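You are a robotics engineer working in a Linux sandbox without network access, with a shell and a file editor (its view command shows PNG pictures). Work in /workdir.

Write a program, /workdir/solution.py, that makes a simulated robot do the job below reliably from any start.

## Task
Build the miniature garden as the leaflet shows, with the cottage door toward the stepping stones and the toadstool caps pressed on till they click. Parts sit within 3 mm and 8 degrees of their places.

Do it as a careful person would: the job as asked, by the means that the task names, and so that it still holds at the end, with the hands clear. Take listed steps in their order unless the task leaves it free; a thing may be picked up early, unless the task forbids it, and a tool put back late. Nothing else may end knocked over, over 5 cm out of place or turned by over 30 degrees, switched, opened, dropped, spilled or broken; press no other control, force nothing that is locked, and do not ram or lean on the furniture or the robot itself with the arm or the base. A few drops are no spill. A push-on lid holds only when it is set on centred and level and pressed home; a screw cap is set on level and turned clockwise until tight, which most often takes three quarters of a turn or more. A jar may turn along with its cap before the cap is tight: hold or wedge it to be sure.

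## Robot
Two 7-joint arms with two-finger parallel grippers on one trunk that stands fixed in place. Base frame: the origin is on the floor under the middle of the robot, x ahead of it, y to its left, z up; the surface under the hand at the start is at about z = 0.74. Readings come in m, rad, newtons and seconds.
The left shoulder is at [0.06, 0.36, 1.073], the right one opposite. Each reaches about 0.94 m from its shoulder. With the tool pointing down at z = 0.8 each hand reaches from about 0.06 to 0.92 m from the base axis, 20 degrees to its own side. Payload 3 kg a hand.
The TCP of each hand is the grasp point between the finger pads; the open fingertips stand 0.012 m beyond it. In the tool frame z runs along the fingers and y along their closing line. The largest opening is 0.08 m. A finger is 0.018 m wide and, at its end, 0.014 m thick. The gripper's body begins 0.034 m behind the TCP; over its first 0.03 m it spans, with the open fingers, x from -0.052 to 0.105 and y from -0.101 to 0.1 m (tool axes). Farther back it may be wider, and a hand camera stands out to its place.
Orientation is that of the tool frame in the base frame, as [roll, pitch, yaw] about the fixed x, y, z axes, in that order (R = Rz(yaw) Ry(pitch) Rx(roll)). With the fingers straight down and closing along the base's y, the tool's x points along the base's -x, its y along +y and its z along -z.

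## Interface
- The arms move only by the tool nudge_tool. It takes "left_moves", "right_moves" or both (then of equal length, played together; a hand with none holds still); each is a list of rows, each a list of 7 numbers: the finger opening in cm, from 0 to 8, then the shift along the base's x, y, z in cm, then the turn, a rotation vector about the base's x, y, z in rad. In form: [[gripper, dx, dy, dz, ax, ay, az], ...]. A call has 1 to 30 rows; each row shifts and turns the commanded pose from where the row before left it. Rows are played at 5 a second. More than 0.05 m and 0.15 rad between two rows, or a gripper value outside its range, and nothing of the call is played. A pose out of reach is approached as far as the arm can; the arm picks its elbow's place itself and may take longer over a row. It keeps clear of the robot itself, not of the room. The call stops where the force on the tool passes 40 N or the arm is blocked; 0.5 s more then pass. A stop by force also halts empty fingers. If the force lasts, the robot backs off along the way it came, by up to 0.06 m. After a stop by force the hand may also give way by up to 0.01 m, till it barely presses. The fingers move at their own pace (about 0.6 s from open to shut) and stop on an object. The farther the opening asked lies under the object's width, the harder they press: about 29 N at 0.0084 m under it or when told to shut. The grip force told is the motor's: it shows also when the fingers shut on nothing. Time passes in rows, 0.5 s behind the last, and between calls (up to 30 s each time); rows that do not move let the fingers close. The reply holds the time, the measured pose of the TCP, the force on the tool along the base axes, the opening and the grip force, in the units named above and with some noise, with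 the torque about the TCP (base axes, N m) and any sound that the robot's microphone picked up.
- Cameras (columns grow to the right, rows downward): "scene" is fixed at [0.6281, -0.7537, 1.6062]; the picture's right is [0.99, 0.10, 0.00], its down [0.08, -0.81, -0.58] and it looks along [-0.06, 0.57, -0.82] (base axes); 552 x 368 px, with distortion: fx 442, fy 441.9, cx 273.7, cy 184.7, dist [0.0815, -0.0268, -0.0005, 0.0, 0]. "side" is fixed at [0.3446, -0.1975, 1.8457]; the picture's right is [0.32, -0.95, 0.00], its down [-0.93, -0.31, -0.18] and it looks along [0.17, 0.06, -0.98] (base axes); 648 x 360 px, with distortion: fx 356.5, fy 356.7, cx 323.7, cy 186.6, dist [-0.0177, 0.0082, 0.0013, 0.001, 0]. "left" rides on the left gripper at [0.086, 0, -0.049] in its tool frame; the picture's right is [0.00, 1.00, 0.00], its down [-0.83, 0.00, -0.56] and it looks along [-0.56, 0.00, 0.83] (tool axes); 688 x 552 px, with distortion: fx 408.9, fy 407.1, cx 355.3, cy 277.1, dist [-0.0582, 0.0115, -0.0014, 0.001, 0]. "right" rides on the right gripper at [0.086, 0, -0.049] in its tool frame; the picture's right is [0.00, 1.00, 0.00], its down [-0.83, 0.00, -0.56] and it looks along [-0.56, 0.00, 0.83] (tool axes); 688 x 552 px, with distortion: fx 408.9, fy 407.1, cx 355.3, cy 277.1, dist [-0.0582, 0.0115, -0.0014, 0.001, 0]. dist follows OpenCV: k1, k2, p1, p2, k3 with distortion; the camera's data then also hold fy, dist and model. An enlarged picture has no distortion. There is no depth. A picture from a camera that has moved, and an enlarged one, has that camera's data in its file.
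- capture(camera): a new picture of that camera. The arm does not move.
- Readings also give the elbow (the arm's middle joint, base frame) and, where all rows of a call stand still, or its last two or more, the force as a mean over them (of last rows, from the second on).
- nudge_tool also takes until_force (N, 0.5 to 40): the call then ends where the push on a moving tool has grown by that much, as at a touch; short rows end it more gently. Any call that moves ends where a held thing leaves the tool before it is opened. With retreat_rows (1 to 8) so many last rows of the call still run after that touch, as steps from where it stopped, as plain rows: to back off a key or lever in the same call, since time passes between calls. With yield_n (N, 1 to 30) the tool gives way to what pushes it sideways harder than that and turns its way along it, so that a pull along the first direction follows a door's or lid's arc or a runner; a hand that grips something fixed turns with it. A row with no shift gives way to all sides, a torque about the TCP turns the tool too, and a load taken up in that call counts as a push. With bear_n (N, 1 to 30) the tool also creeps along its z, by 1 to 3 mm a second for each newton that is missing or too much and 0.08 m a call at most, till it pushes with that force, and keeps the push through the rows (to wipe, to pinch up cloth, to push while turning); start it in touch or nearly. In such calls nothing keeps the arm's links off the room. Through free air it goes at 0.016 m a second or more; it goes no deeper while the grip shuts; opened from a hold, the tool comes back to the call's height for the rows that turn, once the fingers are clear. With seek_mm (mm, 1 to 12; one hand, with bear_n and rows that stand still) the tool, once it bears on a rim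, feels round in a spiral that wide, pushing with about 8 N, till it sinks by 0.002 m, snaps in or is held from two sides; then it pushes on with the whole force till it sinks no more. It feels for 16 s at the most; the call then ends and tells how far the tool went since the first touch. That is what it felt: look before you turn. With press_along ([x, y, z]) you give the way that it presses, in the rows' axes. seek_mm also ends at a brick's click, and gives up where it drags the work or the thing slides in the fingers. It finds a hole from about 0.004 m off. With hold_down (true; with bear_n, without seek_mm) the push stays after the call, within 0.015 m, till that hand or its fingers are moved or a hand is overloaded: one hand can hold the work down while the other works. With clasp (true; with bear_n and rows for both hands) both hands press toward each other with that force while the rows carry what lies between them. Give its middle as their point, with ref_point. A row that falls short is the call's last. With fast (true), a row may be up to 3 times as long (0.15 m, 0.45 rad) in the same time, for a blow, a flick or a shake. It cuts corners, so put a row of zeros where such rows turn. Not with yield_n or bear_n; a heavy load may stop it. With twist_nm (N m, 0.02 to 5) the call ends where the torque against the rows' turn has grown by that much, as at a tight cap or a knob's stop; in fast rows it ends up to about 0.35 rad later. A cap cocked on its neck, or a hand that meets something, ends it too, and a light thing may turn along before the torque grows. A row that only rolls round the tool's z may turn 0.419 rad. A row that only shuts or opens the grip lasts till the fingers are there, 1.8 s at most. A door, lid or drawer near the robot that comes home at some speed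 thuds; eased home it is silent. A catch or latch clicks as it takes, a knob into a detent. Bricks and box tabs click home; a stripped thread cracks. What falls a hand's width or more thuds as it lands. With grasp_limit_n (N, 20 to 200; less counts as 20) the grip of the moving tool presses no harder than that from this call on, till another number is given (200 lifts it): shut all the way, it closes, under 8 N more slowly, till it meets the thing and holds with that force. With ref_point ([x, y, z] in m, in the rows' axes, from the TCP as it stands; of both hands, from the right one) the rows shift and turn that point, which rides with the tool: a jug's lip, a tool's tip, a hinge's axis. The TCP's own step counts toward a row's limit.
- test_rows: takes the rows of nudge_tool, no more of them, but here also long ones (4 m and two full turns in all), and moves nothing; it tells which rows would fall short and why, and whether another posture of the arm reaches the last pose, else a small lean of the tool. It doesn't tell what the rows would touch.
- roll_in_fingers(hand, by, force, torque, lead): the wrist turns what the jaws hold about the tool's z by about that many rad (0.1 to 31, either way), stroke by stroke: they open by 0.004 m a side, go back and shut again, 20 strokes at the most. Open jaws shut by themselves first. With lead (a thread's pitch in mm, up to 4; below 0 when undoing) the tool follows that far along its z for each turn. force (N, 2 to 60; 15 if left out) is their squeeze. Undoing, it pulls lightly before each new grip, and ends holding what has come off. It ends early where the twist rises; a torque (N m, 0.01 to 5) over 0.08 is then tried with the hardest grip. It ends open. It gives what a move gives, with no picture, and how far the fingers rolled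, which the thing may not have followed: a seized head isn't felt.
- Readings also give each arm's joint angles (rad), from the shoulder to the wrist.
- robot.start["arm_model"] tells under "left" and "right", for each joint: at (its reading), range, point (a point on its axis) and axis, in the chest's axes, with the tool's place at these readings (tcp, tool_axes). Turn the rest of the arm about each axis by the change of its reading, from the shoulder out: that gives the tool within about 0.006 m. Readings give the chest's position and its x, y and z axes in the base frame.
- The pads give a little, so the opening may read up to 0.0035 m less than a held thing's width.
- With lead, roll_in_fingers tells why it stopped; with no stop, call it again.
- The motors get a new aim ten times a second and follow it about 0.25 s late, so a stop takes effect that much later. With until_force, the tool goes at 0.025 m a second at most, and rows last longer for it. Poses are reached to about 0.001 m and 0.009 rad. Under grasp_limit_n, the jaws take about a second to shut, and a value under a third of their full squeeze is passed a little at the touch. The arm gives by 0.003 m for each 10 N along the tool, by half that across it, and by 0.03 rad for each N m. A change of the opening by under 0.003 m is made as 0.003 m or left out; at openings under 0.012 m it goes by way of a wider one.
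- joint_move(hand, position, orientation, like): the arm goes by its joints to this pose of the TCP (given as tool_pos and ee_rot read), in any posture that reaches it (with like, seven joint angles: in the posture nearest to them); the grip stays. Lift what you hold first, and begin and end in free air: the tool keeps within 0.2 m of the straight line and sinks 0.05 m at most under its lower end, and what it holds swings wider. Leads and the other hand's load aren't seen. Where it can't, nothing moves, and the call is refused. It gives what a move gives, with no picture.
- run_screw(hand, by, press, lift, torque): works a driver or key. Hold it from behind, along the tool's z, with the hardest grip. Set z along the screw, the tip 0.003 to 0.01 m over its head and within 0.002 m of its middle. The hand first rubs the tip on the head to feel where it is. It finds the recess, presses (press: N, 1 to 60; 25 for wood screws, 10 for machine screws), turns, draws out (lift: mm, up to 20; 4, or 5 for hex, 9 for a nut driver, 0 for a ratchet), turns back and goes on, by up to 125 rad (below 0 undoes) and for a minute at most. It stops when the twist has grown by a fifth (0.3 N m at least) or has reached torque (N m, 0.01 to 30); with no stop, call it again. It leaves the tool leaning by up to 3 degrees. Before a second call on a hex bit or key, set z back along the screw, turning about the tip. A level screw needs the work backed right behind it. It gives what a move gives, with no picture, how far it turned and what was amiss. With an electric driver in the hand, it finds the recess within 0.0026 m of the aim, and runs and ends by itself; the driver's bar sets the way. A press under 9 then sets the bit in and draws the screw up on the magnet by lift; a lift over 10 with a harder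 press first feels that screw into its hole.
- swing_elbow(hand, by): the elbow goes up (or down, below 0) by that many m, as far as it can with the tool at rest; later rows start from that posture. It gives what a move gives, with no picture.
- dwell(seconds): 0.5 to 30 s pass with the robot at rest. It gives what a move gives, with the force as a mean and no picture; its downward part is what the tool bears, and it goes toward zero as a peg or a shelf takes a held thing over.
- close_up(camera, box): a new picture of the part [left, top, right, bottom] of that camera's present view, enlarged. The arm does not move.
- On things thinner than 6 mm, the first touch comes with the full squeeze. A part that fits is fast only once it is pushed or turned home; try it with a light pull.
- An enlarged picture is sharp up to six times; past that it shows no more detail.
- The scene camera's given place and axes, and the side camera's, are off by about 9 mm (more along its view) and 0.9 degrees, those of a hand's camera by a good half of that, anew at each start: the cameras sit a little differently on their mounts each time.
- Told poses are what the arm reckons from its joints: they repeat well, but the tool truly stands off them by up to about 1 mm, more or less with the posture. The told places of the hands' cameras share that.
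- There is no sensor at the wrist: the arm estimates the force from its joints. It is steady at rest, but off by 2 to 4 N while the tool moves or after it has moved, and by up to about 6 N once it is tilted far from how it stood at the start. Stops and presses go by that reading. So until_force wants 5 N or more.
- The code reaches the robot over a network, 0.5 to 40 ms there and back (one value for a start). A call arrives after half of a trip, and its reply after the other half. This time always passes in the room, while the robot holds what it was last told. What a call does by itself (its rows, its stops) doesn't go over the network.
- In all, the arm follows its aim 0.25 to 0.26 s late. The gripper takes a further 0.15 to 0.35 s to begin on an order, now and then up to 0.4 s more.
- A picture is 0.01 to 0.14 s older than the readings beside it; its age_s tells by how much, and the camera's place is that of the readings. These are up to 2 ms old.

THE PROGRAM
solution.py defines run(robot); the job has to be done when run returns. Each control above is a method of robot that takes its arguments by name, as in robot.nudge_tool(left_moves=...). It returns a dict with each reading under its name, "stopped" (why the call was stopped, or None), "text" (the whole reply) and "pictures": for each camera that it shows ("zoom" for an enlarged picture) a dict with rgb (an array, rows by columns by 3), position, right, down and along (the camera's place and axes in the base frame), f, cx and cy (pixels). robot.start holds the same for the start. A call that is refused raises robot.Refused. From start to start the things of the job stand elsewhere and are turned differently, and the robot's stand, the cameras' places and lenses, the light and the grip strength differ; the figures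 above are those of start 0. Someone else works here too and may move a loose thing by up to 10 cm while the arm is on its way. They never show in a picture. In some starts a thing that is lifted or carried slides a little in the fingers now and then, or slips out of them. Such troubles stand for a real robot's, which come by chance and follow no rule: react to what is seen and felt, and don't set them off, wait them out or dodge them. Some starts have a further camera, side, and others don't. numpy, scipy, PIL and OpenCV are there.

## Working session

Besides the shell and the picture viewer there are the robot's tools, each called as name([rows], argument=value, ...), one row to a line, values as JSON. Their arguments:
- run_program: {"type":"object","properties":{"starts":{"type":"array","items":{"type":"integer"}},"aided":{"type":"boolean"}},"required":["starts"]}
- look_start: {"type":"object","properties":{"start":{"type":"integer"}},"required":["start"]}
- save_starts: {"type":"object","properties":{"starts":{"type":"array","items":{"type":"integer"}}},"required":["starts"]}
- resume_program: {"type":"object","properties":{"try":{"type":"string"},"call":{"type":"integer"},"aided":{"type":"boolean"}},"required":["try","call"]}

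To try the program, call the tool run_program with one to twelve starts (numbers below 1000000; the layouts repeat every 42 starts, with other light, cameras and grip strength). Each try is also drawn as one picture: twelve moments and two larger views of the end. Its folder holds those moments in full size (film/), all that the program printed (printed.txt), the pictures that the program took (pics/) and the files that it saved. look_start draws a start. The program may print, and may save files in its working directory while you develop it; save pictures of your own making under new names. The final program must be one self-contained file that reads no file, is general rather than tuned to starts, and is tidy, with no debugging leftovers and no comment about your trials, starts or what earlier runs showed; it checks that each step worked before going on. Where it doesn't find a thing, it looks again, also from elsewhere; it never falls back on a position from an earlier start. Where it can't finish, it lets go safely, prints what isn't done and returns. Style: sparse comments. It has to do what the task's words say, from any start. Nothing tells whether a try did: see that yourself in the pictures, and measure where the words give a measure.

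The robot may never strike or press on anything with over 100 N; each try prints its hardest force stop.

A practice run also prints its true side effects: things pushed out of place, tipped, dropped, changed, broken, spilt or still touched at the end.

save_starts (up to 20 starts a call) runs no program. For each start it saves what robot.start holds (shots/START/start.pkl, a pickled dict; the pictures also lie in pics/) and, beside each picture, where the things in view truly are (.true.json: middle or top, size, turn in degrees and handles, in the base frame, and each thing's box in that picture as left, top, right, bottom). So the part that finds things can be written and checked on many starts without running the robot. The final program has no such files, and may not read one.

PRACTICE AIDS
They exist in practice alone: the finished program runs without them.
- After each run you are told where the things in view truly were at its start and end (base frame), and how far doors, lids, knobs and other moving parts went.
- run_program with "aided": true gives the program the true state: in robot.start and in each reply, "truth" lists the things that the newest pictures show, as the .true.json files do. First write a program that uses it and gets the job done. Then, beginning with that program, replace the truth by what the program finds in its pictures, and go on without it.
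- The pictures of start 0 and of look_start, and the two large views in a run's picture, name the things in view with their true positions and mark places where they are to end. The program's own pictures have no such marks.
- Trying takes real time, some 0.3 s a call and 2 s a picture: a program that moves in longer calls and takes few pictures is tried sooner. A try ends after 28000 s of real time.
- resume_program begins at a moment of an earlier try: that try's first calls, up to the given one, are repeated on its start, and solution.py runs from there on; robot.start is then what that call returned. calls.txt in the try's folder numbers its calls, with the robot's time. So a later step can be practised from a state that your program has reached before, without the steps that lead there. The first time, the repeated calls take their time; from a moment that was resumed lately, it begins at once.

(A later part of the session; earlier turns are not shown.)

```bash
cd /workdir; cat src/a_geom.py src/b_kit.py src/c_view.py
```

```text
"""Builds the miniature garden. All lengths are in mm; poses are 4 x 4 matrices in the robot's base frame."""
import collections
import contextlib
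import itertools

import cv2
import numpy as np
from scipy.ndimage import binary_erosion, binary_opening, label, maximum_filter1d
from scipy.spatial import ConvexHull, cKDTree
from scipy.spatial.transform import Rotation

rad, deg, norm = np.radians, np.degrees, np.linalg.norm
UP = np.array([0.0, 0.0, 1.0])


# ---------------------------------------------------------------- geometry

def turn(vector):
    return Rotation.from_rotvec(np.array(vector, float)).as_matrix()


def turn_of(matrix):
    return Rotation.from_matrix(matrix[:3, :3]).as_rotvec()


def pose(place=(0, 0, 0), rot=None, yaw=0.0):
    T = np.eye(4)
    T[:3, :3] = turn(UP * yaw) if rot is None else rot
    T[:3, 3] = place
    return T


def inv(T):
    return pose(-T[:3, :3].T @ T[:3, 3], T[:3, :3].T)


def carry(T, points):
    return np.asarray(points, float) @ T[:3, :3].T + T[:3, 3]


def shifted(T, by):
    return pose(T[:3, 3] + by, T[:3, :3])


def twisted(T, twist, about):
    R = turn(twist[3:])
    return pose(about + R @ (T[:3, 3] - about) + twist[:3], R @ T[:3, :3])


def yaw_of(T):
    return np.arctan2(T[1, 0] - T[0, 1], T[0, 0] + T[1, 1])


def tilt_of(T):
    return np.arccos(np.clip(T[2, 2], -1, 1))


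def wrap(angle, period=2 * np.pi):
    return (angle + period / 2) % period - period / 2


def unit(v):
    return v / np.maximum(norm(v, axis=-1, keepdims=True), 1e-12)


class Solid:
    """A convex body of one material."""

    def __init__(self, points, material):
        self.points, self.material = np.array(points, float), material
        hull = ConvexHull(self.points)
        eq = hull.equations
        self.planes = eq[np.unique(eq.round(4), axis=0, return_index=True)[1]]
        a, k = np.nonzero(hull.neighbors > np.arange(len(eq))[:, None])
        b = hull.neighbors[a, k]
        ends = np.c_[hull.simplices[a, (k + 1) % 3], hull.simplices[a, (k + 2) % 3]]
        bent = (eq[a, :3] * eq[b, :3]).sum(1) < 0.99999
        self.ends, self.sides = ends[bent], np.stack([eq[a[bent]], eq[b[bent]]], 1)


class Shape:
    """A rigid thing made of convex solids."""

    def __init__(self, solids):
        self.solids = solids
        self.points = np.vstack([s.points for s in solids])
        self.low, self.high = self.points.min(0), self.points.max(0)
        self.middle = (self.low + self.high) / 2
        self.radius = norm(self.points - self.middle, axis=1).max()
        self.planes = np.vstack([s.planes for s in solids])
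        self.first = np.cumsum([0] + [len(s.planes) for s in solids[:-1]])
        offsets = np.cumsum([0] + [len(s.points) for s in solids[:-1]])
        self.ends = np.vstack([s.ends + o for s, o in zip(solids, offsets)])
        self.sides = np.vstack([s.sides for s in solids])
        self.materials = np.array([s.material for s in solids])

    def cast(self, origin, rays):
        """Depth, solid and normal where unit rays first meet the shape."""
        depth, solid, normal = np.full(len(rays), np.inf), np.full(len(rays), -1), np.zeros((len(rays), 3))
        near = np.nonzero(norm(np.cross(rays, self.middle - origin), axis=1) < self.radius)[0]
        if len(near):
            slope = rays[near] @ self.planes[:, :3].T
            t = -(self.planes[:, :3] @ origin + self.planes[:, 3]) / np.where(abs(slope) < 1e-9, 1e-9, slope)
            entry = np.where(slope < -1e-9, t, -np.inf)
            enter = np.maximum.reduceat(entry, self.first, axis=1)
            leave = np.minimum.reduceat(np.where(slope < -1e-9, np.inf, t), self.first, axis=1)
            enter[(enter > leave) | (enter < 0)] = np.inf
            depth[near] = enter.min(1)
            met = np.isfinite(depth[near])
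            solid[near[met]] = enter[met].argmin(1)
            normal[near[met]] = self.planes[(entry[met] == depth[near[met], None]).argmax(1), :3]
        return depth, solid, normal

    def distance(self, points):
        """A lower bound of the points' distances from the shape, negative inside."""
        return np.maximum.reduceat(points @ self.planes[:, :3].T + self.planes[:, 3], self.first, axis=1).min(1)


def box(xs, ys, zs, material):
    return Solid(list(itertools.product(xs, ys, zs)), material)


def pm(half, middle=0.0):
    return middle - half, middle + half


def ring(r, z, n=32, phase=0.0):
    a = phase + np.arange(n) * 2 * np.pi / n
    return np.c_[r * np.cos(a), r * np.sin(a), np.full(n, z)]


def lathe(profile, material, n=32, phase=0.0):
    return Solid(np.vstack([ring(r, z, n, phase) for r, z in profile]), material)


def square(profile, material):
    return lathe([(w / np.sqrt(2), z) for w, z in profile], material, 4, np.pi / 4)


def prism(outline, span, axis, material):
    return Solid([np.insert(np.array(p, float), axis, s) for p in outline for s in span], material)


# ---------------------------------------------------------------- the kit

LAWN, FLOOR = 17.0, 10.0
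HOLES = [(-94, 45), (-92, -15), (58, 22), (104, -20)]
SLOTS = [(-20, 40, 49, 41), (35, -40, 67, 27), (-88, -66, 57, 13), (92, 66, 57, 13)]
STONES = [(-20, 8), (-26, -8), (-22, -24), (-12, -39)]
BUSHES = [(22, 68, 12), (-41, -69, 12), (108, -64, 15)]


def scalloped(profile, material):
    rings = [(ring(out, z, 12), ring(dent, z, 12, np.pi / 12), z) for out, dent, z in profile]
    return [Solid([p for out, dent, z in rings for p in (out[k], dent[k], dent[k - 1], (0, 0, z))], material)
            for k in range(12)]


def cottage_solids():
    arch = [(-10 + 7 * np.cos(a), 31.3 + 4.5 * np.sin(a)) for a in np.linspace(0, np.pi, 7)]
    solids = [box(pm(24), pm(20), (1, 12), "grey"), box(pm(23), pm(19), (0, 1), "grey"),
              prism([(-17, 12), (-3, 12)] + arch, (-20.6, -20), 1, "door"),
              box(pm(6, 11), (-20.5, -20), (26, 38.5), "yellow")]
    for s in (-1, 1):
        solids += [box(pm(23.95), (s * 19.95, s * 16.4), (12, 51.7), "cream"),
                   box((s * 23.95, s * 20.4), pm(19.95), (12, 51.7), "cream"),
                   box((s * 24, s * 24.5), pm(6), (26, 38.5), "yellow")]
    return solids


def roof_solids():
    gable = [(-25, 7.1), (25, 7.1), (-25, 11), (25, 11), (0, 30.9)]
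    solids = [box(pm(20), pm(16), (0, 7.1), "tile")]
    for s in (-1, 1):
        solids += [prism(gable, (s * 5.75, s * 26.95), 0, "tile"),
                   prism([(s * 25, 7.1), (s * 25, 11), (s * 5.75, 7.1), (s * 5.75, 26.3)], pm(5.75), 0, "tile")]
    return solids


def bridge_solids():
    def rail(x):
        return 33.5 - 6.5 * (x / 27) ** 2

    def deck(x):
        return 20.4 - 9.4 * (x / 33) ** 2

    planks, rails = np.linspace(-33, 33, 10), np.linspace(-28.3, 28.3, 7)
    solids = [box(pm(33), pm(13), (1, 7.5), "blue"), box(pm(32), pm(12), (0, 1), "blue")]
    solids += [prism([(x, deck(x) - d) for x in ends for d in (0, 2.6)], pm(13), 1, "plank")
               for ends in zip(planks, planks[1:])]
    for y in pm(11.5):
        solids += [box(pm(1.45, x), pm(1.45, y), (deck(x) - 1, rail(x)), "rail") for x in (-26, -9, 9, 26)]
        solids += [Solid([(x, y + u, rail(x) + v) for x in ends for u, v, _ in ring(1.55, 0, 10)], "rail")
                   for ends in zip(rails, rails[1:])]
    return solids


def fence_solids():
    solids = [box(pm(28), pm(6), (1, 7.5), "grass"), box(pm(27), pm(5), (0, 1), "grass")]
    solids += [prism([(x - 3, 7.5), (x + 3, 7.5), (x - 3, 33.5), (x + 3, 33.5), (x, 37.4)], pm(1.9), 1, "white")
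               for x in (np.arange(6) - 2.5) * 9.6]
    return solids + [box(pm(24), pm(0.9), pm(1.5, z), "white") for z in (15, 28)]


class Kind:
    """A kind of part.

    period: the turn after which it looks the same (0: round); keyed: whether its turn matters in the garden.
    entry: how far it sinks from first touch to its seat.
    grips: (directions of the closing line in degrees, width, height of the pads, least height of the fingertips,
    shifts across, penalty).
    """

    def __init__(self, name, solids, period, keyed, entry, grips):
        self.name, self.shape, self.keyed, self.entry, self.grips = name, Shape(solids), keyed, entry, grips
        self.period = rad(period)
        self.cloud = skin(self.shape, 4.0)
        self.span = norm(self.shape.points[:, :2], axis=1).max()
        cells = np.mgrid[tuple(slice(a + 0.7, b, 1.5) for a, b in zip(self.shape.low, self.shape.high))].reshape(3, -1).T
        self.weight = cells[self.shape.distance(cells) < 0].mean(0)
        self.tipping = np.arctan2(self.shape.points[self.shape.points[:, 2] < 0.1, 1].max(), self.weight[2])

    def edges(self, eye):
        return outline(self.shape, eye, 0.8)

    def bounds(self, margin):
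        return np.c_[self.shape.low - margin, self.shape.high + margin]

    def play(self, T, slack):
        """How far a loose part at T may be off in each of its six freedoms, if it is slack mm off along the table."""
        swing = min(slack / self.span, 0.15)
        if tilt_of(T) < 0.01:
            return slack, slack, 0.3, 1e-4, 1e-4, swing if self.period else 1e-4
        return slack, slack, 0.7, 0.03, 0.03, swing

    def turns(self):
        """The turns about its axis with which it may be set in."""
        return np.arange(0, 6.28, self.period if self.keyed else rad(10))

    def rests(self):
        """The poses other than upright in which it can lie on a level floor, its middle over the origin."""
        planes, found = Solid(self.shape.points, "").planes, {}
        for plane in sorted(planes, key=lambda p: -p[:3] @ self.weight - p[3]):
            foot = self.weight - plane[:3] * (plane[:3] @ self.weight + plane[3])
            side = np.arctan2(plane[1], plane[0]) % self.period if self.keyed and abs(plane[2]) < 0.95 else 0
            key = round(np.arccos(-plane[2]) / 0.5), round(side / 0.8) % max(round(self.period / 0.8), 1)
            if key[0] and key not in found and (planes[:, :3] @ foot + planes[:, 3]).max() < 0.05:
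                R = Rotation.align_vectors([-UP], [plane[:3]])[0].as_matrix()
                found[key] = pose((*(-R @ self.shape.middle)[:2], -plane[3]), R)
        return list(found.values())


def skin(shape, spacing):
    """Points spread over the convex hull of a shape."""
    points = [shape.points[ConvexHull(shape.points).vertices]]
    for a, b, c in shape.points[ConvexHull(shape.points).simplices]:
        n = int(max(norm(b - a), norm(c - a), norm(c - b)) / spacing * 2) + 1
        u, v = np.nonzero(np.add.outer(np.arange(n + 1), np.arange(n + 1)) <= n)
        points.append(a + np.outer(u, b - a) / n + np.outer(v, c - a) / n)
    points = np.vstack(points)
    return points[np.unique((points / spacing).round(), axis=0, return_index=True)[1]]


ANY, SQUARE, ACROSS, ALONG = range(0, 360, 10), range(0, 360, 90), (90, 270), (0, 180)
TRUNK = Kind("fir trunk", [lathe([(7, 0), (8, 1), (8, 8), (7.5, 30)], "bark"),
                           lathe([(4, 30), (4, 66), (2.5, 68)], "bark")],
             0, False, 7.5, [(ANY, 8, 41, 32, (0,), 0)])
COTTAGE = Kind("cottage", cottage_solids(), 360, True, 7.5,
               [(ACROSS, 40, 30, 9, (0,), 0), (ALONG, 48, 30, 9, (0,), 0.3),
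                (ACROSS, 40, 41, 9, (0,), 1.5), (ALONG, 48, 43, 9, (0,), 1.5)])
TIER = Kind("lower fir tier", scalloped([(26.9, 25.1, 0), (26.9, 25.1, 8.8), (12, 12, 23.8)], "darkfir")
            + [lathe([(4.5, 23), (4.5, 23.82)], "black")],
            30, False, 38, [(range(15, 360, 30), 52, 10.5, 2, (0,), 0)])
ROOF = Kind("cottage roof", roof_solids(), 180, True, 7,
            [(ALONG, 54, 13, 3, (0,), 0), (ALONG, 54, 19, 3, (0,), 1.5), (ACROSS, 50, 11.5, 3, (0,), 3)])
TOP = Kind("fir top", scalloped([(19.65, 18.5, 0), (19.65, 18.6, 8.3), (10.4, 10.2, 20)], "fir")
           + [lathe([(10.4, 20), (0.1, 41.8)], "fir", 24)],
           30, False, 14, [(range(15, 360, 30), 38, 10.5, 2, (0,), 0)])
CHIMNEY = Kind("chimney", [square([(8.6, 0), (10.6, 1), (10.6, 29.1)], "grey"),
                           square([(14, 29.1), (14, 37.7)], "stone"), lathe([(3.8, 37), (3.8, 37.8)], "black")],
               90, True, 16, [(SQUARE, 14, 28, 19, (0,), 0)])
LAMP = Kind("lamp post", [lathe([(7, 0), (8, 1), (8, 9), (3, 14)], "black"), lathe([(3, 14), (3, 44.5)], "black"),
                          square([(12.6, 44.5), (12.6, 58)], "yellow"), square([(14.9, 58), (2.8, 66)], "black")],
            90, True, 7.5, [(SQUARE, 13, 46, 30, (0,), 0)])
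BRIDGE = Kind("footbridge", bridge_solids(), 180, True, 7.5,
              [(ACROSS, 26, 21, 10, (0,), 0), (ACROSS, 26, 26.5, 10, (0,), 1), (ALONG, 66, 9, 0, (0,), 10)])
FENCE = Kind("picket fence", fence_solids(), 180, True, 7.5,
             [(ACROSS, 4, 19, 10, (0, -19, 19), 0), (ACROSS, 4, 26, 10, (0, -19, 19), 1.5),
              (ALONG, 54, 20, 10, (0,), 3), (ALONG, 54, 25, 10, (0,), 5), (ALONG, 56, 8, -0.5, (0,), 10)])
STEM = Kind("toadstool stem", [lathe([(7, 0), (8, 1), (8, 9)], "cream"), lathe([(8, 9), (8.5, 14.3), (6, 28)], "cream"),
                               lathe([(3, 28), (3, 33), (1.8, 34.8)], "cream")],
            0, False, 7.5, [(ANY, 17, 18.5, 9.5, (0,), 0), (ANY, 16, 2, -12, (0,), 5)])
CAP = Kind("toadstool cap", [lathe([(16, 0), (16, 8.8), (14.2, 12), (11.1, 15.3), (6, 17.6), (0.5, 18.5)], "red")],
           0, False, 7, [(ANY, 32, 10.5, 2, (0,), 0)])

# The leaflet's order: kind, seat in the base's frame, and the earlier step that it rests on.
STEPS = [(TRUNK, (-94, 45, FLOOR), None), (COTTAGE, (-20, 40, FLOOR), None),
         (TIER, (-94, 45, 40), 0), (ROOF, (-20, 40, 55), 1),
         (TOP, (-94, 45, 64), 0), (CHIMNEY, (-20, 40, 70), 3),
         (LAMP, (104, -20, FLOOR), None), (BRIDGE, (35, -40, FLOOR), None),
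         (FENCE, (-88, -66, FLOOR), None), (FENCE, (92, 66, FLOOR), None),
         (STEM, (-92, -15, FLOOR), None), (STEM, (58, 22, FLOOR), None),
         (CAP, (-92, -15, 38), 10), (CAP, (58, 22, 38), 11)]
KINDS = list(dict.fromkeys(kind for kind, _, _ in STEPS))

SLAB = Shape([box(pm(130), pm(85), (0, LAWN), "grass")])
SHRUBS = Shape([Solid(np.vstack([ring(r + 1, LAWN, 10), ring(r, LAWN + 7, 10), ring(r / 2, LAWN + 11, 10)]) + (x, y, 0),
                      "grass") for x, y, r in BUSHES])
BASE_CLOUD = np.vstack([ring(r * k, LAWN + h, 10) + (x, y, 0) for x, y, r in BUSHES for k, h in ((1, 1), (0.5, 6))])

# The leaflet's frame: on the table under the middle of its front edge, x pointing behind it.
BOARD = Shape([prism([(0, 5), (4, 2.5), (148.5, 262.2), (152.5, 259.7)], pm(210), 1, "white")])
STAND = Shape([box((2, 200), pm(210), (0, 4), "white"), prism([(4, 4), (200, 4), (120, 205)], pm(8), 1, "white")])
LEAFLET_CLOUD = np.vstack([skin(Shape([s]), 8.0) for s in BOARD.solids + STAND.solids])


# ---------------------------------------------------------------- pictures

class View:
    """A picture without distortion, with the pose of its camera."""

    def __init__(self, picture, mount=np.eye(4), offset=0):
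        self.rgb, self.f = np.ascontiguousarray(picture["rgb"]), float(picture["f"])
        self.centre = np.array([picture["cx"], picture["cy"]], float)
        self.size = np.array(self.rgb.shape[1::-1])
        self.valid = np.ones(self.rgb.shape[:2], bool)
        if picture.get("dist") is not None:
            lens = [np.array([[self.f, 0, self.centre[0]], [0, fy, self.centre[1]], [0, 0, 1]])
                    for fy in (picture.get("fy", self.f), self.f)]
            u, v = cv2.initUndistortRectifyMap(lens[0], np.array(picture["dist"], float), None, lens[1],
                                               tuple(map(int, self.size)), cv2.CV_32FC1)
            self.rgb = cv2.remap(self.rgb, u, v, cv2.INTER_CUBIC, borderMode=cv2.BORDER_REPLICATE)
            self.valid = (u > 0) & (v > 0) & (u < self.size[0] - 1) & (v < self.size[1] - 1)
        axes = np.array([picture["right"], picture["down"], picture["along"]], float).T
        self.told = pose(np.array(picture["position"]) * 1000 + offset, Rotation.from_matrix(axes).as_matrix())
        self.T = self.told @ mount
        self.blockers = []

    @property
    def eye(self):
        return self.T[:3, 3]

    def project(self, points):
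        p = carry(inv(self.T), points)
        return p[..., :2] / np.maximum(p[..., 2:], 1.0) * self.f + self.centre

    def rays(self, pixels):
        p = (np.asarray(pixels, float) - self.centre) / self.f
        return unit(np.concatenate([p, np.ones_like(p[..., :1])], -1) @ self.T[:3, :3].T)

    def on_level(self, pixels, z):
        d = self.rays(pixels)
        return self.eye + d * (z - self.eye[2]) / np.minimum(d[..., 2:], -1e-3)

    def inside(self, pixels, margin=2):
        return ((pixels > margin) & (pixels < self.size - 1 - margin)).all(-1)

    def sample(self, image, pixels, border=cv2.BORDER_REPLICATE):
        q = pixels.astype(np.float32)
        return cv2.remap(image, q[..., 0], q[..., 1], cv2.INTER_LINEAR, borderMode=border)

    def pixels(self):
        return np.stack(np.meshgrid(*map(np.arange, self.size)), -1)

    def covered(self, things, grow):
        """A mask of the pixels that show the things, grown by so many pixels."""
        rays = self.rays(self.pixels()[1::3, 1::3])
        mask = np.zeros(rays.shape[:2], np.uint8)
        for shape, T in things:
            depth = shape.cast(carry(inv(T), self.eye), rays.reshape(-1, 3) @ T[:3, :3])[0]
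            mask |= np.isfinite(depth).reshape(mask.shape)
        mask = cv2.resize(mask, tuple(map(int, self.size)), interpolation=cv2.INTER_NEAREST)
        return cv2.dilate(mask, np.ones((2 * grow + 1,) * 2)) > 0

    def unhidden(self, points, others=()):
        rays, far = unit(points - self.eye), norm(points - self.eye, axis=1)
        seen = np.ones(len(points), bool)
        for shape, T in [*self.blockers, *others]:
            seen &= shape.cast(carry(inv(T), self.eye), rays @ T[:3, :3])[0] > far - 0.5
        return seen


def along_edges(a, b, spacing):
    """Evenly spread points on the segments a-b: their segments and fractions."""
    length = norm(b - a, axis=1)
    total = np.cumsum(length)
    at = np.arange(spacing / 2, total[-1], spacing)
    k = np.searchsorted(total, at)
    return k, 1 - (total[k] - at) / length[k]


def outline(shape, eye, spacing):
    """Points and tangents of the edges of a shape that show from the eye."""
    front = shape.sides[..., :3] @ eye + shape.sides[..., 3] > 0
    sharp = (shape.sides[:, 0, :3] * shape.sides[:, 1, :3]).sum(1) < 0.75
    ends = shape.ends[(front[:, 0] != front[:, 1]) | (front.all(1) & sharp)]
    k, part = along_edges(shape.points[ends[:, 0]], shape.points[ends[:, 1]], spacing)
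    a, b = shape.points[ends[k, 0]], shape.points[ends[k, 1]]
    points, tangents = a + (b - a) * part[:, None], unit(b - a)
    across = np.cross(unit(points - eye), tangents)
    far = norm(points - eye, axis=1)
    (d0, s0, n0), (d1, s1, n1) = [shape.cast(eye, unit(points + e * unit(across) - eye)) for e in (0.1, -0.1)]
    d0, d1 = np.minimum(d0 - far, 1e3), np.minimum(d1 - far, 1e3)
    differ = (shape.materials[s0] != shape.materials[s1]) | ((n0 * n1).sum(1) < 0.75) | (abs(d0 - d1) > 5)
    keep = differ & (abs(np.minimum(d0, d1)) < 5) & (norm(across, axis=1) > 0.3)
    return points[keep], tangents[keep], None


def lawn_edges(filled=()):
    """The edges of the lawn, running with the grass on their left, as a function like outline."""
    def rectangle(x, y, a, b):
        return np.array([(-a, -b, 0), (-a, b, 0), (a, b, 0), (a, -b, 0)]) / 2 + (x, y, LAWN)

    loops = [rectangle(0, 0, 260, 170)[::-1]]
    loops += [ring(8.5, LAWN)[::-1] + (*hole, 0) for hole in HOLES if hole not in filled]
    loops += [rectangle(*slot) for slot in SLOTS if slot[:2] not in filled]
    a, b = np.vstack(loops), np.vstack([np.roll(loop, -1, 0) for loop in loops])
    k, part = along_edges(a, b, 2.0)
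    points, tangents = a[k] + (b - a)[k] * part[:, None], unit(b - a)[k]
    return lambda eye: (points, tangents, np.array([-0.2, -1, 0]))


class Edges:
    """How strongly a picture changes across the edges of a model, at a range of offsets from them."""
    STEPS = 20

    def __init__(self, view, T, edges, reach, others=()):
        local, tangents, colour = edges(carry(inv(T), view.eye))
        points, tangents = carry(T, local), tangents @ T[:3, :3].T
        pixels = view.project(points)
        way = unit(view.project(points + 0.1 * tangents) - pixels)
        self.scale = view.f / np.median(carry(inv(view.T), points)[:, 2])
        self.step = max(reach * self.scale / self.STEPS, 0.35)
        self.offsets = np.arange(-self.STEPS, self.STEPS + 1) * self.step
        keep = view.inside(pixels, 3) & view.unhidden(points, others)
        self.view, self.local, self.pixels, way = view, local[keep], pixels[keep], way[keep]
        self.normals = np.c_[-way[:, 1], way[:, 0]]
        self.strength, self.grain = np.zeros((len(way), len(self.offsets))), 1.0
        if not keep.any():
            return
        image = cv2.GaussianBlur(view.rgb.astype(np.float32), (0, 0), max(0.6, 0.7 * self.step))
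        grid = self.pixels[:, None] + self.offsets[:, None] * self.normals[:, None]
        slide = max(1.0, 0.3 * self.scale) * way[:, None]
        profile = sum(view.sample(image, grid + s * slide) for s in (-1, 0, 1)) / 3
        change = np.gradient(profile, axis=1) * max(1.0, 1.0 / self.step)
        change *= 120 / (40 + profile.mean((1, 2), keepdims=True))
        self.strength = norm(change, axis=2) if colour is None else np.maximum(change @ colour, 0)
        self.grain = max(np.percentile(norm(change, axis=2), 30), 1.0)

    def trust(self, strength):
        return 1 - 1 / (1 + (strength / (3 * self.grain)) ** 2)

    def matches(self, reach):
        """For each point the offset of the best edge within reach, and its weight."""
        s, reach = self.strength, max(reach * self.scale, 1.5)
        peak = np.zeros_like(s)
        peak[:, 1:-1] = s[:, 1:-1] * ((s[:, 1:-1] >= s[:, :-2]) & (s[:, 1:-1] > s[:, 2:]))
        k = (np.sqrt(peak) * np.exp(-(self.offsets / reach) ** 2) * (abs(self.offsets) <= reach)).argmax(1)
        rows, k = np.arange(len(s)), np.clip(k, 1, s.shape[1] - 2)
        a, b, c = s[rows, k - 1], s[rows, k], s[rows, k + 1]
        offset = self.offsets[k] + self.step * np.clip(0.5 * (a - c) / np.minimum(a - 2 * b + c, -1e-6), -0.5, 0.5)
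        weight = self.trust(peak[rows, k]) * (abs(offset) <= reach)
        return offset, weight

    def jacobian(self, T, about):
        """Pixels across each edge per unit of twist of the model."""
        points = carry(T, self.local)
        p = carry(inv(self.view.T), points)
        g = np.c_[self.normals, -(self.normals * p[:, :2]).sum(1) / p[:, 2]] * self.view.f / p[:, 2:]
        g = g @ self.view.T[:3, :3].T
        return np.c_[g, np.cross(points - about, g)]


def robust_step(J, miss, weight, soft, stiffness, strain):
    """The least-squares step that pays little heed to outliers, held back by springs that are already strained."""
    step = np.zeros(J.shape[1])
    for _ in range(5):
        w = weight / soft ** 2 / (1 + ((miss - J @ step) / soft) ** 2) / 8
        step = np.linalg.solve(J.T @ (J * w[:, None]) + np.diag(stiffness), J.T @ (w * miss) - stiffness * strain)
    return step


def fit(views, edges, T, about, radius, spread, axes=np.eye(3), others=()):
    """Refines a pose on the edges in the views; returns it with the share of the edges that were found.

    spread: how far off it may be, along and about the given axes through the point about.
    """
    basis = np.kron(np.eye(2), axes) * spread
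    size = np.multiply(spread, [1, 1, 1, radius, radius, radius])

    def scan(u, span):
        now, grid = twisted(T, basis @ u, about), np.zeros((11 ** 3, 6))
        grid[:, np.argsort(-size)[:3]] = list(itertools.product(np.linspace(-span, span, 11), repeat=3))
        score, count = np.zeros(len(grid)), 1
        for view in views:
            found = Edges(view, now, edges, 1.4 * span * size.max(), others)
            some = np.arange(0, len(found.local), len(found.local) // 250 + 1)
            at = np.rint(grid @ (found.jacobian(now, about)[some] @ basis).T / found.step).astype(int) + Edges.STEPS
            wide = maximum_filter1d(found.trust(found.strength[some]), 3)
            wide[:, [0, -1]] = 0
            score, count = score + wide[np.arange(len(some)), np.clip(at, 0, 2 * Edges.STEPS)].sum(1), count + len(some)
        return u + grid[np.argsort(0.005 * ((grid + u) ** 2).sum(1) - score / count)]

    def polish(u):
        for reach in (1.2, 0.8, 0.5):
            now = twisted(T, basis @ u, about)
            found = [Edges(view, now, edges, reach * 1.2, others) for view in views]
            miss, weight = np.hstack([f.matches(reach) for f in found])
            scale = np.concatenate([np.full(len(f.local), f.scale) for f in found])
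            J = np.vstack([f.jacobian(now, about) for f in found]) @ basis
            step = robust_step(J, miss, weight, np.maximum(0.4, scale * reach / 4), np.ones(6), u)
            u = u + step
        near = abs(miss - J @ step) < np.maximum(0.9, 0.3 * scale)
        return (weight * near).sum() / (len(miss) + 5) - 0.004 * u @ u, (np.sqrt(weight) * near).sum() / (len(miss) + 5), u

    guesses, ranked = [np.zeros(6)], scan(np.zeros(6), 2.5)
    for _ in range(2):
        guesses.append(scan(ranked[0], 0.8)[0] if size.max() > 1.5 else ranked[0])
        ranked = ranked[norm(ranked - ranked[0], axis=1) > 1.6]
    _, share, u = max(map(polish, guesses), key=lambda result: result[0])
    return twisted(T, basis @ u, about), share


def calibrate(views, seen, base, mount):
    """Finds how a hand's camera sits on its mount, together with the base's pose, from views of the empty base.

    seen: where the base appears to be in each view.
    """
    edges, moved = lawn_edges(), np.zeros(10)
    stiffness = 1 / np.array([50, 50, 10, 1, 5, 5, 12, 0.012, 0.012, 0.012]) ** 2
    found = [Edges(view, T, edges, 2.4, [(SHRUBS, T)]) for view, T in zip(views, seen)]
    for reach, soft in ((2, 10), (2, 3), (2, 1.5), (2, 1), (1.2, 0.6), (0.8, 0.4), (0.8, 0.4)):
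        if soft <= 1:
            found = [Edges(view, base, edges, 1.2 * reach, [(SHRUBS, base)]) for view in views]
        rows = []
        for view, f in zip(views, found):
            miss, weight = f.matches(reach)
            miss += ((f.pixels - view.project(carry(base, f.local))) * f.normals).sum(1)
            camera = -f.jacobian(base, view.eye) @ np.kron(np.eye(2), view.T[:3, :3])
            rows.append(np.c_[f.jacobian(base, base[:3, 3])[:, [0, 1, 2, 5]], camera, miss, weight])
        rows = np.vstack(rows)
        step = robust_step(rows[:, :10], rows[:, 10], rows[:, 11], soft, stiffness, moved)
        moved += step
        base = twisted(base, np.r_[step[:3], 0, 0, step[3]], base[:3, 3])
        mount = mount @ pose(step[4:7], turn(step[7:]))
        for view in views:
            view.T = view.told @ mount
    return base, mount, np.average(abs(rows[:, 10] - rows[:, :10] @ step) < 0.8, weights=rows[:, 11] + 0.1)
```

```bash
cd /workdir; cat src/d_arm.py src/g_world.py
```

```text
# ---------------------------------------------------------------- arms

DOWN = np.diag([-1.0, 1.0, -1.0])
LENS = pose((86, 0, -49), np.array([[0, 1, 0], [-0.8273, 0, -0.5618], [-0.5618, 0, 0.8273]]).T)
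LENS[:3, :3] = Rotation.from_matrix(LENS[:3, :3]).as_matrix()
PAD_AHEAD = 3.6
# Boxes in the right tool's frame (x, y, z ranges); a finger's y counts outward from its pad's face.
FINGER = np.array([[pm(9), (0, 14), (-5, 12)], [pm(10), (8, 21), (-14, -5)], [pm(10.5), (13, 26.5), (-34, -14)]])
BODY = np.array([[pm(21), pm(103), (-60, -34)], [pm(27), pm(105), (-128, -60)], [(-53, -20), pm(18), (-81, -43)],
                 [(78, 112), pm(14), (-81, -46)], [(20, 85), pm(7), (-98, -66)],
                 [pm(46), pm(33), (-260, -90)], [pm(33), pm(46), (-260, -90)], [pm(30), (-92, 0), (-158, -110)]])


def hand_rot(yaw, pitch=0.0, roll=0.0):
    """Fingers down, turned by yaw; pitch swings them about their closing line, toward the camera's side if above 0."""
    return turn(UP * yaw) @ turn((roll, 0, 0)) @ turn((0, pitch, 0)) @ DOWN


def corners(boxes):
    return np.array([p for b in boxes for p in itertools.product(*b)], float)


def box_distance(points, boxes):
    best = np.full(points[0].shape, np.inf, np.float32)
    for b in np.asarray(boxes, np.float32):
        squared = sum(np.maximum(abs(p - (lo + hi) / 2) - (hi - lo) / 2, 0) ** 2 for p, (lo, hi) in zip(points, b))
        np.minimum(best, squared, out=best)
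    return np.sqrt(best)


def hand_distance(points, opening, boxes):
    """The least distance of points in the tool's frame from the fingers and the boxes."""
    x, y, z = points.T.astype(np.float32)
    return min(box_distance((x, y, z), boxes).min(), box_distance((x, abs(y) - np.float32(opening / 2), z), FINGER).min())


def hand_cloud(opening, boxes):
    """Points spread over the fingers and the boxes."""
    finger = FINGER + [[0], [opening / 2], [0]]
    pieces = [(b, 3.0) for b in (*finger, *finger * [[1], [-1], [1]])] + [(b, 8.0) for b in boxes]
    return np.vstack([skin(Shape([box(*b, "")]), spacing) for b, spacing in pieces])


def fingertips(tools, opening):
    """The corners of both fingertips, for each tool pose."""
    tools = np.array(tools)
    tips = corners([[pm(8), (0, 14), (-5, 12)]]) + np.multiply.outer(np.broadcast_to(opening, len(tools)), [[0, 0.5, 0]])
    return np.hstack([tips, tips * (1, -1, 1)]) @ tools[:, :3, :3].transpose(0, 2, 1) + tools[:, None, :3, 3]


def fingers_shape(opening, swell=0.0):
    half, solids = opening / 2, []
    for s in (-1, 1):
        solids += [box(pm(9 + swell), (s * (half - swell), s * (half + 14.5 + swell)), (-5.5 - swell, 12.3 + swell), "black"),
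                   prism([(s * (half + y), z) for y, z in ((7 - swell, -4), (15 + swell, -4), (19 - swell, -23),
                                                           (27 + swell, -23))], pm(10.5 + swell), 0, "white"),
                   box(pm(10.5 + swell), (s * (half + 13 - swell), s * (half + 27 + swell)), (-36, -22), "white")]
    return Shape(solids)


class Chain:
    """The kinematics of one arm, for many poses at once."""

    def __init__(self, model, chest):
        self.rest, self.limits = np.array(model["at"]), np.array(model["range"])
        self.points = carry(chest, np.array(model["point"]) * 1000)
        self.axes = unit(np.array(model["axis"])) @ chest[:3, :3].T
        axes = Rotation.from_matrix(np.array(model["tool_axes"]).T).as_matrix()
        self.tool = chest @ pose(np.array(model["tcp"]) * 1000, axes)
        self.shoulder, self.sense = self.points[0], np.sign(self.axes[0, 2])
        self.body = np.sort(BODY * [[1], [self.sense], [1]])

    def forward(self, q):
        R, t = np.tile(np.eye(3), (len(q), 1, 1)), np.zeros((len(q), 3))
        points, axes = [], []
        for point, axis, angle in zip(self.points, self.axes, (q - self.rest).T):
            points.append(R @ point + t)
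            axes.append(R @ axis)
            R = R @ turn(np.outer(angle, axis))
            t = points[-1] - R @ point
        return R @ self.tool[:3, :3], R @ self.tool[:3, 3] + t, np.stack(points, 1), np.stack(axes, 1)

    def split(self, tools):
        """Bearing from the shoulder, lean of the tool, and its turn as the last joint would have to make it."""
        wrist = tools[:, :3, 3] - 210 * tools[:, :3, 2] - self.shoulder
        bearing = np.arctan2(wrist[:, 1], wrist[:, 0])
        z = tools[:, :3, 2]
        lean = unit(np.cross(-UP, z)) * np.arccos(np.clip(-z[:, 2:], -1, 1))
        x = np.einsum("nji,nj->ni", turn(lean), tools[:, :3, 0])
        middle = bearing - self.sense * self.limits[6].mean()
        return bearing, lean, middle + wrap(np.arctan2(-x[:, 1], -x[:, 0]) - middle)

    def solve(self, tools):
        """Joint angles with the elbow up, and how far they stay from the limits and from a straight elbow or wrist."""
        bearing, _, yaw = self.split(tools)
        q = np.tile([0, 0.4, 0, 1.8, 0, 0.9, 0], (len(tools), 1))
        q[:, 0], q[:, 6] = self.sense * bearing, self.sense * (bearing - yaw)
        ease = np.array([1, 1, 0.15, 1, 1, 1, 1])
        for _ in range(25):
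            R, p, points, axes = self.forward(q)
            miss = np.c_[(tools[:, :3, 3] - p) / 300, Rotation.from_matrix(tools[:, :3, :3] @ R.transpose(0, 2, 1)).as_rotvec()]
            J = np.concatenate([np.cross(axes, p[:, None] - points) / 300, axes], 2) * ease[:, None]
            step = ease * (J @ np.linalg.solve(J.transpose(0, 2, 1) @ J + 1e-3 * np.eye(6), miss[..., None]))[..., 0]
            q += step / np.maximum(1, abs(step).max(1, keepdims=True) / 0.4)
            q[:, 3] = np.maximum(q[:, 3], 0.5)
        slack = np.minimum(q - self.limits[:, 0], self.limits[:, 1] - q).min(1) - 0.08
        slack = np.min([slack, q[:, 3] - 0.58, 2 * (q[:, 5] * np.cos(q[:, 4]) - 0.12)], axis=0)
        return q, np.where(norm(miss, axis=1) < 0.004, slack, -1)

    def balls(self, q):
        """Centres of the balls, 55 mm in radius, that cover the wrist and the forearm."""
        _, _, points, axes = self.forward(q)
        wrist, elbow, side = points[:, 5], points[:, 3], axes[:, 5]
        along = [wrist + (elbow - wrist) * k for k in (0, 0.2, 0.4)]
        return np.stack([*(p + s * side for p in along for s in (0, 65 * self.sense)), elbow, (wrist + elbow) / 2], 1)

    def between(self, a, b, spacing, angle):
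        """Poses from a (left out) to b, turning the way round that the last joint allows."""
        _, lean, yaw = self.split(np.array([a, b]))
        swing = abs(yaw[1] - yaw[0]) + norm(lean[1] - lean[0])
        n = int(max(norm(b[:3, 3] - a[:3, 3]) / spacing, swing / angle)) + 1
        return [pose(a[:3, 3] + k * (b[:3, 3] - a[:3, 3]),
                     turn(lean[0] + k * (lean[1] - lean[0])) @ hand_rot(yaw[0] + k * (yaw[1] - yaw[0])))
                for k in np.arange(1, n + 1) / n]


class Mishap(Exception):
    """Something is not as planned; the step is begun again. where: a place that needs a fresh look."""

    def __init__(self, what, where=None):
        super().__init__(what)
        self.where = where


class Impasse(Exception):
    """The job cannot be finished."""


class Arm:
    """One arm with its hand and camera.

    aim is the commanded pose, tool the measured one, trail the way by which it came from free air; held is the pose
    of the part in the tool's frame, lens that of the camera as it is told, and mount takes it to the true one;
    offset takes what the arm tells into the frame that both arms share.
    """

    def __init__(self, robot, side):
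        start = robot.start
        chest = pose(np.array(start["chest position"]) * 1000, np.array(start["chest axes"]).T)
        self.robot, self.side, self.sign = robot, side, 1 if side == "left" else -1
        self.chain = Chain(start["arm_model"][side], chest)
        self.rest = pose((600, 560 * self.sign, 1100), hand_rot(0))
        self.lens, self.mount, self.offset, self.bias, self.gaps = LENS, np.eye(4), np.zeros(3), np.zeros(3), []
        self.part, self.grasp, self.held, self.attitude = None, None, None, None
        self.grip, self.heard, self.misses = 80.0, "", 0
        self.read(start)
        self.aim, self.trail = self.tool, []

    def read(self, reply):
        rot = Rotation.from_euler("xyz", reply[self.side + "_ee_rot"]).as_matrix()
        self.tool = pose(np.array(reply[self.side + "_tool_pos"]) * 1000 + self.bias, rot)
        self.opening = reply[self.side + "_opening"] * 1000
        self.force = np.array(reply[self.side + "_ft_force"])
        self.joints = np.array(reply[self.side + "_joint angles"])
        self.elbow = np.array(reply[self.side + "_elbow"]) * 1000
        self.heard += str(reply.get("heard", ""))

    def bearing(self, place):
        return np.arctan2(*(place - self.chain.shoulder)[1::-1])

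    def rebias(self, by):
        self.bias, self.tool, self.aim = self.bias + by, shifted(self.tool, by), shifted(self.aim, by)

    def reconcile(self, camera):
        """Splits the gaps between the told places of camera and tool into a bias of the readings and a shift of the lens."""
        gap = camera[:3, 3] - (self.tool @ LENS)[:3, 3] + self.bias - self.offset
        self.gaps.append(np.c_[np.eye(3), camera[:3, :3], gap])
        rows = np.vstack([*self.gaps, 0.1 * np.eye(6, 7)])
        self.rebias(np.linalg.lstsq(rows[:, :6], rows[:, 6], rcond=None)[0][:3] + self.offset - self.bias)
        self.lens = inv(self.tool) @ camera

    def play(self, poses, grip=None, **options):
        """Moves through the poses, one row each; returns why it was stopped, or None."""
        self.grip = self.grip if grip is None else grip
        for first in range(0, len(poses), 30):
            way = [self.aim, *poses[first:first + 30]]
            rows = [[self.grip / 10, *(b[:3, 3] - a[:3, 3]) / 10, *turn_of(b @ inv(a))] for a, b in zip(way, way[1:])]
            reply = self.robot.nudge_tool(**{self.side + "_moves": np.array(rows).tolist()}, **options)
            self.read(reply)
            self.aim = way[-1]
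            if reply["stopped"] or norm(self.aim[:3, 3] - self.tool[:3, 3]) > 14 + norm(self.force) / 2:
                note("stopped", reply["stopped"], self.force, self.opening)
                self.aim = self.tool
                return reply["stopped"] or "fell short"
        return None

    def settle(self):
        """Takes part of what is left between aim and tool in free air as drift of the aim."""
        gap = np.r_[self.tool[:3, 3] - self.aim[:3, 3], turn_of(self.tool @ inv(self.aim))]
        self.aim = twisted(self.aim, gap * (0.3 if norm(gap[:3]) < 2 else 1), self.aim[:3, 3])

    def raise_elbow(self):
        """Brings the arm back toward the posture for which its way is planned."""
        q, _ = self.chain.solve(self.tool[None])
        if norm(self.chain.forward(q)[2][0, 3] - self.elbow) > 70:
            note("swing", self.joints, q[0])
            self.read(self.robot.swing_elbow(hand=self.side, by=0.2))
            self.aim = self.tool
            self.play([self.aim] * 2)

    def line(self, *goals, step=12, grip=None, **options):
        poses, last = [], self.aim
        for goal in goals:
            poses += [last] * bool(poses) + self.chain.between(last, goal, step, 0.06)
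            last = goal
        return self.play(poses + [last] * (not options), grip, **options)

    def glide(self, *goals, **options):
        stopped = self.line(*goals, **options)
        if stopped:
            raise Mishap(f"the {self.side} arm was stopped: {stopped}", self.tool[:3, 3])
        self.settle()

    def enter(self, goal, grip=None):
        """Goes on into a narrow place."""
        self.glide(goal, step=12 if grip else 5, grip=grip, **({} if grip else {"until_force": 10}))
        self.trail.append(goal)

    def bear(self, goal, force, step=2):
        """Goes toward the goal till the hand pushes with the force."""
        stopped = self.line(goal, step=step, until_force=force)
        if self.part is not None and (self.opening < 1.5 or "left the tool" in str(stopped)):
            raise Mishap(f"the {self.part.kind.name} left the hand")

    def press(self, tool, force):
        """Pushes straight down at a tool pose, harder and harder, till something snaps or the force is reached."""
        for _ in range(7):
            if "snap" in self.heard or self.force[2] > force:
                break
            drift = (self.tool[:3, 3] - tool[:3, 3]) * (1, 1, 0)
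            self.bear(shifted(self.aim, -0.6 * drift - UP * np.clip((force - self.force[2]) / 3, 2, 5)), 20, 1.5)
            note("press", self.tool[:3, 3] - tool[:3, 3], self.force, self.heard)

    def set_grip(self, grip):
        return self.play([self.aim] * 5, grip)

    def load(self):
        """The box in the tool's frame that the held part fills."""
        if self.part is None:
            return None
        points = carry(self.held, self.part.kind.cloud)
        return np.c_[points.min(0), points.max(0)]

    def cloud(self):
        """Points spread over the hand, its load and the forearm."""
        boxes = self.chain.body if self.part is None else [*self.chain.body, self.load()]
        sphere = np.vstack([ring(55 * np.cos(a), 55 * np.sin(a), 16) for a in np.linspace(-1.4, 1.4, 8)])
        balls = self.chain.balls(self.joints[None])[0]
        return np.vstack([carry(self.tool, hand_cloud(self.opening, boxes)), *(balls[:, None] + sphere)])

    def parked(self):
        return norm(self.aim - self.rest) < 20

    def look(self, points=None):
        """A picture from the hand's camera, enlarged round the points if there are any."""
        if points is None:
            picture = self.robot.capture(camera=self.side)["pictures"][self.side]
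        else:
            whole = View(self.robot.start["pictures"][self.side])
            whole.T = self.tool @ self.lens @ self.mount
            pixels = np.clip(whole.project(points), 0, whole.size)
            half = whole.size / 2 * np.clip((np.ptp(pixels, axis=0) / whole.size).max() * 1.1, 0.17, 1)
            middle = np.clip((pixels.min(0) + pixels.max(0)) / 2, half, whole.size - half)
            frame = np.r_[middle - half, middle + half].astype(int).tolist()
            picture = self.robot.close_up(camera=self.side, box=frame)["pictures"]["zoom"]
        view = View(picture, self.mount, self.offset)
        self.reconcile(view.told)
        view.tool = self.tool
        view.blockers = [(fingers_shape(max(self.opening, 0), 1.0 if self.mount[:3, 3].any() else 5.0), view.tool)]
        if self.part is not None:
            view.blockers.append((self.part.kind.shape, view.tool @ self.held))
        return view

    def find_load(self):
        """Sees how the part sits between the fingers, where it may have slid and swung; returns whether it was found."""
        kind, now = self.part.kind, self.tool @ self.held
        around = carry(now, corners([kind.bounds(4)]))
        view = self.look(around)
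        share, held = self.fit_load(view, [(0, 0)], 1)
        if share < 0.86:
            view = self.look(np.vstack([carry(now, corners([kind.bounds(12)])), around - UP * 28]))
            guesses = itertools.product((0, 8, 16, 24), (0, -0.25, 0.25, -0.5, 0.5, -0.8, 0.8))
            near, far = self.fit_load(view, [(0, 0)], 1), self.fit_load(view, guesses, 2)
            share, held = far if far[0] > near[0] + 0.03 else near
        T = view.tool @ held
        note("held", held[:3, 3] - self.held[:3, 3], deg(turn_of(held @ inv(self.held))), "tilt", deg(tilt_of(T)), share, views=[view], part=(kind, T))
        if share > 0.65:
            self.held = held
        return share > 0.65

    def fit_load(self, view, guesses, slack):
        """The best fit, as share and pose in the tool's frame, from guesses of how far the part slid and swung."""
        kind, pads, results = self.part.kind, carry(view.tool, (0, 0, PAD_AHEAD)), []
        spread = np.array([1.5 * slack, 0.5, slack, 0.01, 0.04 * slack, 0.015])
        del view.blockers[1:]
        for slide, swing in guesses:
            T = twisted(shifted(view.tool @ self.held, -UP * slide), np.r_[0, 0, 0, view.tool[:3, 1] * swing], pads)
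            T, share = fit([view], kind.edges, T, pads, kind.shape.radius, spread, view.tool[:3, :3])
            results.append((share, inv(view.tool) @ T))
            if share > 0.92:
                break
        return max(results, key=lambda result: result[0])


# ---------------------------------------------------------------- what is known of the table

class Part:
    """A part and its pose; step: its place in the leaflet once it sits in the garden; sure: its front is known."""

    def __init__(self, kind, T):
        self.kind, self.T, self.step, self.sure = kind, T, None, kind is not COTTAGE

    def middle(self):
        return carry(self.T, self.kind.shape.middle)

    def around(self, margin):
        return carry(self.T, corners([self.kind.bounds(margin)]))


class World:
    """The table and what stands on it; a part in a hand is not among the parts.

    refuted: parts that were believed to be there, but did not show from close by.
    """

    def __init__(self):
        self.table, self.wall, self.base, self.leaflets = 740.0, np.inf, None, []
        self.mat, self.clutter, self.parts, self.refuted = None, [], [], []
        self.surveyed, self.rng = False, np.random.default_rng(0)

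    def built(self, step):
        return next((p for p in self.parts if p.step == step), None)

    def topmost(self):
        """The built parts that carry no other."""
        built = sorted((p for p in self.parts if p.step is not None), key=lambda p: p.step)
        return list({STEPS[p.step][1][:2]: p for p in built}.values())

    def loose(self, kind=None):
        return [p for p in self.parts if p.step is None and kind in (None, p.kind)]

    def room(self, without=None, blind=0, leeway=0, extra=()):
        """The room for a hand; blind: the height over the table up to which unknown things may reach."""
        clouds = [carry(p.T, p.kind.cloud) for p in self.parts if p is not without]
        clouds += [*self.clutter, *extra, *(carry(T, LEAFLET_CLOUD) for T in self.leaflets)]
        return Room(self.table + blind, self.wall, np.eye(4) if self.base is None else self.base, clouds, leeway)

    def scenery(self):
        return [(shape, T) for T in self.leaflets for shape in (BOARD, STAND)]

    def hiding(self, without=None):
        shapes = [(p.kind.shape, p.T) for p in self.parts if p is not without]
        return shapes + self.scenery() + [(SLAB, self.base), (SHRUBS, self.base)]

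    def over_base(self, points, margin):
        return (abs(carry(inv(self.base), points)[..., :2]) < SLAB.high[:2] + margin).all(-1)

    def refit(self, part, views, spread):
        """Corrects a part's pose if enough of its edges show; returns their share."""
        about = part.middle() if part.step is None else part.T[:3, 3]
        T, share = fit(views, part.kind.edges, part.T, about, part.kind.shape.radius, spread, others=self.hiding(part))
        note("refit", part.kind.name, T[:3, 3], T[:3, 3] - part.T[:3, 3], deg(turn_of(T @ inv(part.T))), share, views=views, part=(part.kind, T))
        if share > 0.45:
            part.T = T
        return share

    def refit_base(self, views, spread, about, guess=None):
        """Corrects the base's pose, with all that sits on it; returns whether it was found."""
        edges = lawn_edges([STEPS[p.step][1][:2] for p in self.parts if p.step is not None])
        guess = self.base if guess is None else guess
        riders = [(p.kind.shape, guess @ inv(self.base) @ p.T) for p in self.parts if p.step is not None]
        T, share = fit(views, edges, guess, about, 130, spread, others=[*riders, (SHRUBS, guess)])
        note("base", carry(T @ inv(self.base), about) - about, deg(wrap(yaw_of(T) - yaw_of(self.base))), share, views=views, edges=(edges, T))
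        if share > 0.33:
            for part in self.parts:
                if part.step is not None:
                    part.T = T @ inv(self.base) @ part.T
            self.base = T
        return share > 0.33

    def seat(self, step):
        """Where the part of a step belongs: on the base, or on the part that carries it."""
        _, seat, on = STEPS[step]
        if on is None:
            return self.base @ pose(seat)
        support = self.built(on)
        yaw = yaw_of(support.T if support.kind.keyed else self.base)
        return pose(carry(support.T, np.subtract(seat, STEPS[on][1])), yaw=yaw)

    def in_place(self, part):
        kind, seat, _ = STEPS[part.step]
        off = inv(self.base @ pose(seat)) @ part.T
        askew = abs(wrap(yaw_of(off), kind.period)) if kind.keyed else 0
        return norm(off[:2, 3]) < 2.8 and abs(off[2, 3]) < 2.8 and max(tilt_of(off), askew) < rad(7)

    def study(self, views):
        """Surveys of the views in which the leaflets and the garden count as background."""
        behind = self.scenery() + [(p.kind.shape, p.T) for p in self.parts if p.step is not None]
        surveys = [Survey(v, self.table, Ground.holds(self.mat, v.on_level(v.pixels(), self.table)) & ~v.covered(behind, 2))
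                   for v in views]
        for s in surveys:
            lawn = s.view.covered([(SLAB, self.base), (SHRUBS, self.base)], 3)
            s.odd[lawn] *= np.clip(1 - 3 * match(s.colour[lawn], *COLOURS["lawn"]), 0, 1)
        return surveys

    def take_stock(self, surveys, wanted, fallen, least=1.0):
        """Forgets loose parts that have gone from where they were, and looks for those that are wanted."""
        for part in self.loose():
            near = best_views(surveys, part.middle(), 3)
            if len(near) > 1 and likeness(near, part.kind, part.T, Ground.shifts(4, 2)).max() < 0.42:
                note("gone", part.kind.name, part.T[:3, 3])
                self.parts.remove(part)
        for s in surveys:
            s.odd[s.view.covered([(p.kind.shape, p.T) for p in self.loose()], 1)] = 0
        for kind in (CAP, ROOF, TIER, TOP, BRIDGE, TRUNK, FENCE, COTTAGE, LAMP, STEM, CHIMNEY):
            missing, doubtful = wanted.count(kind) - sum(p.kind is kind for p in self.parts), []
            for score, T in self.sightings(surveys, kind, fallen) if missing > 0 else ():
                note("sighting", kind.name, T[:3, 3], deg(yaw_of(T)), deg(tilt_of(T)), score)
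                doubtful.append((score, T))
                if score > (1.4 if fallen else 1.25):
                    missing -= self.admit(kind, T)
                if not missing:
                    break
            if fallen and missing > 0:
                leaning = [loosen(surveys, kind, T, self.rng) for _, T in sorted(doubtful, key=lambda found: -found[0])[:4]]
                doubtful += [(score - 0.15, T) for score, T in leaning]
            for score, T in sorted(doubtful, key=lambda found: -found[0]):
                if missing > 0 and score > (least if len(surveys) > 4 or not self.was_refuted(Part(kind, T)) else 1.25):
                    note("doubtful", kind.name, T[:3, 3], deg(tilt_of(T)), score)
                    missing -= self.admit(kind, T)

    def was_refuted(self, part):
        return sum(p.kind is part.kind and norm(p.middle() - part.middle()) < 20 for p in self.refuted)

    def sightings(self, surveys, kind, fallen):
        upright, on_base = [np.eye(4)], self.over_base(Ground.level(0), 0)
        ways = [(upright + kind.rests(), 0, self.mat & ~on_base), (upright + kind.rests(), LAWN, on_base)]
        for rests, height, allowed in ways if fallen else [(upright, 0, self.mat & ~on_base)]:
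            for part in self.parts:
                allowed = allowed & (norm(Ground.XY - part.middle()[:2], axis=2) > 0.8 * part.kind.span)
            floor = self.table + height
            for xy in spots(surveys, kind, floor + np.mean([carry(T, kind.shape.middle)[2] for T in rests]), allowed):
                score, T = examine(surveys, kind, rests, np.r_[xy, floor])
                if score > 0.7 and self.vacant(Part(kind, T)):
                    yield score, T

    def vacant(self, part):
        return all(norm(p.middle() - part.middle()) > 0.5 * (p.kind.span + part.kind.span) for p in self.parts)

    def admit(self, kind, T):
        """Adds a part unless another one fills its place."""
        part = Part(kind, T)
        free = self.vacant(part)
        if free:
            self.parts.append(part)
            self.clutter = [c for c in self.clutter if norm(c[:, :2] - part.middle()[:2], axis=1).mean() > kind.span + 15]
        return free

    def map_clutter(self, surveys):
        for s in surveys:
            s.known &= ~s.view.covered(self.hiding(), 4)
        inner = binary_erosion(self.mat, iterations=5)
        self.clutter = find_clutter(surveys, self.table, inner & ~self.over_base(Ground.level(0), 5))

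    def clearings(self, kind, room):
        """Free places on the table where a part may be set down, those in easy reach of both arms first."""
        places = Ground.level(self.table)[::10, ::10][binary_erosion(self.mat, iterations=20)[::10, ::10]]
        free = np.minimum(cKDTree(room.cloud[:, :2]).query(places[:, :2])[0] - kind.span, 70)
        cost = norm(places[:, :2] - (520, 0), axis=1) - 5 * free
        usable = (free > 20) & ~self.over_base(places, kind.span + 20)
        return places[usable][np.argsort(cost[usable])]
```

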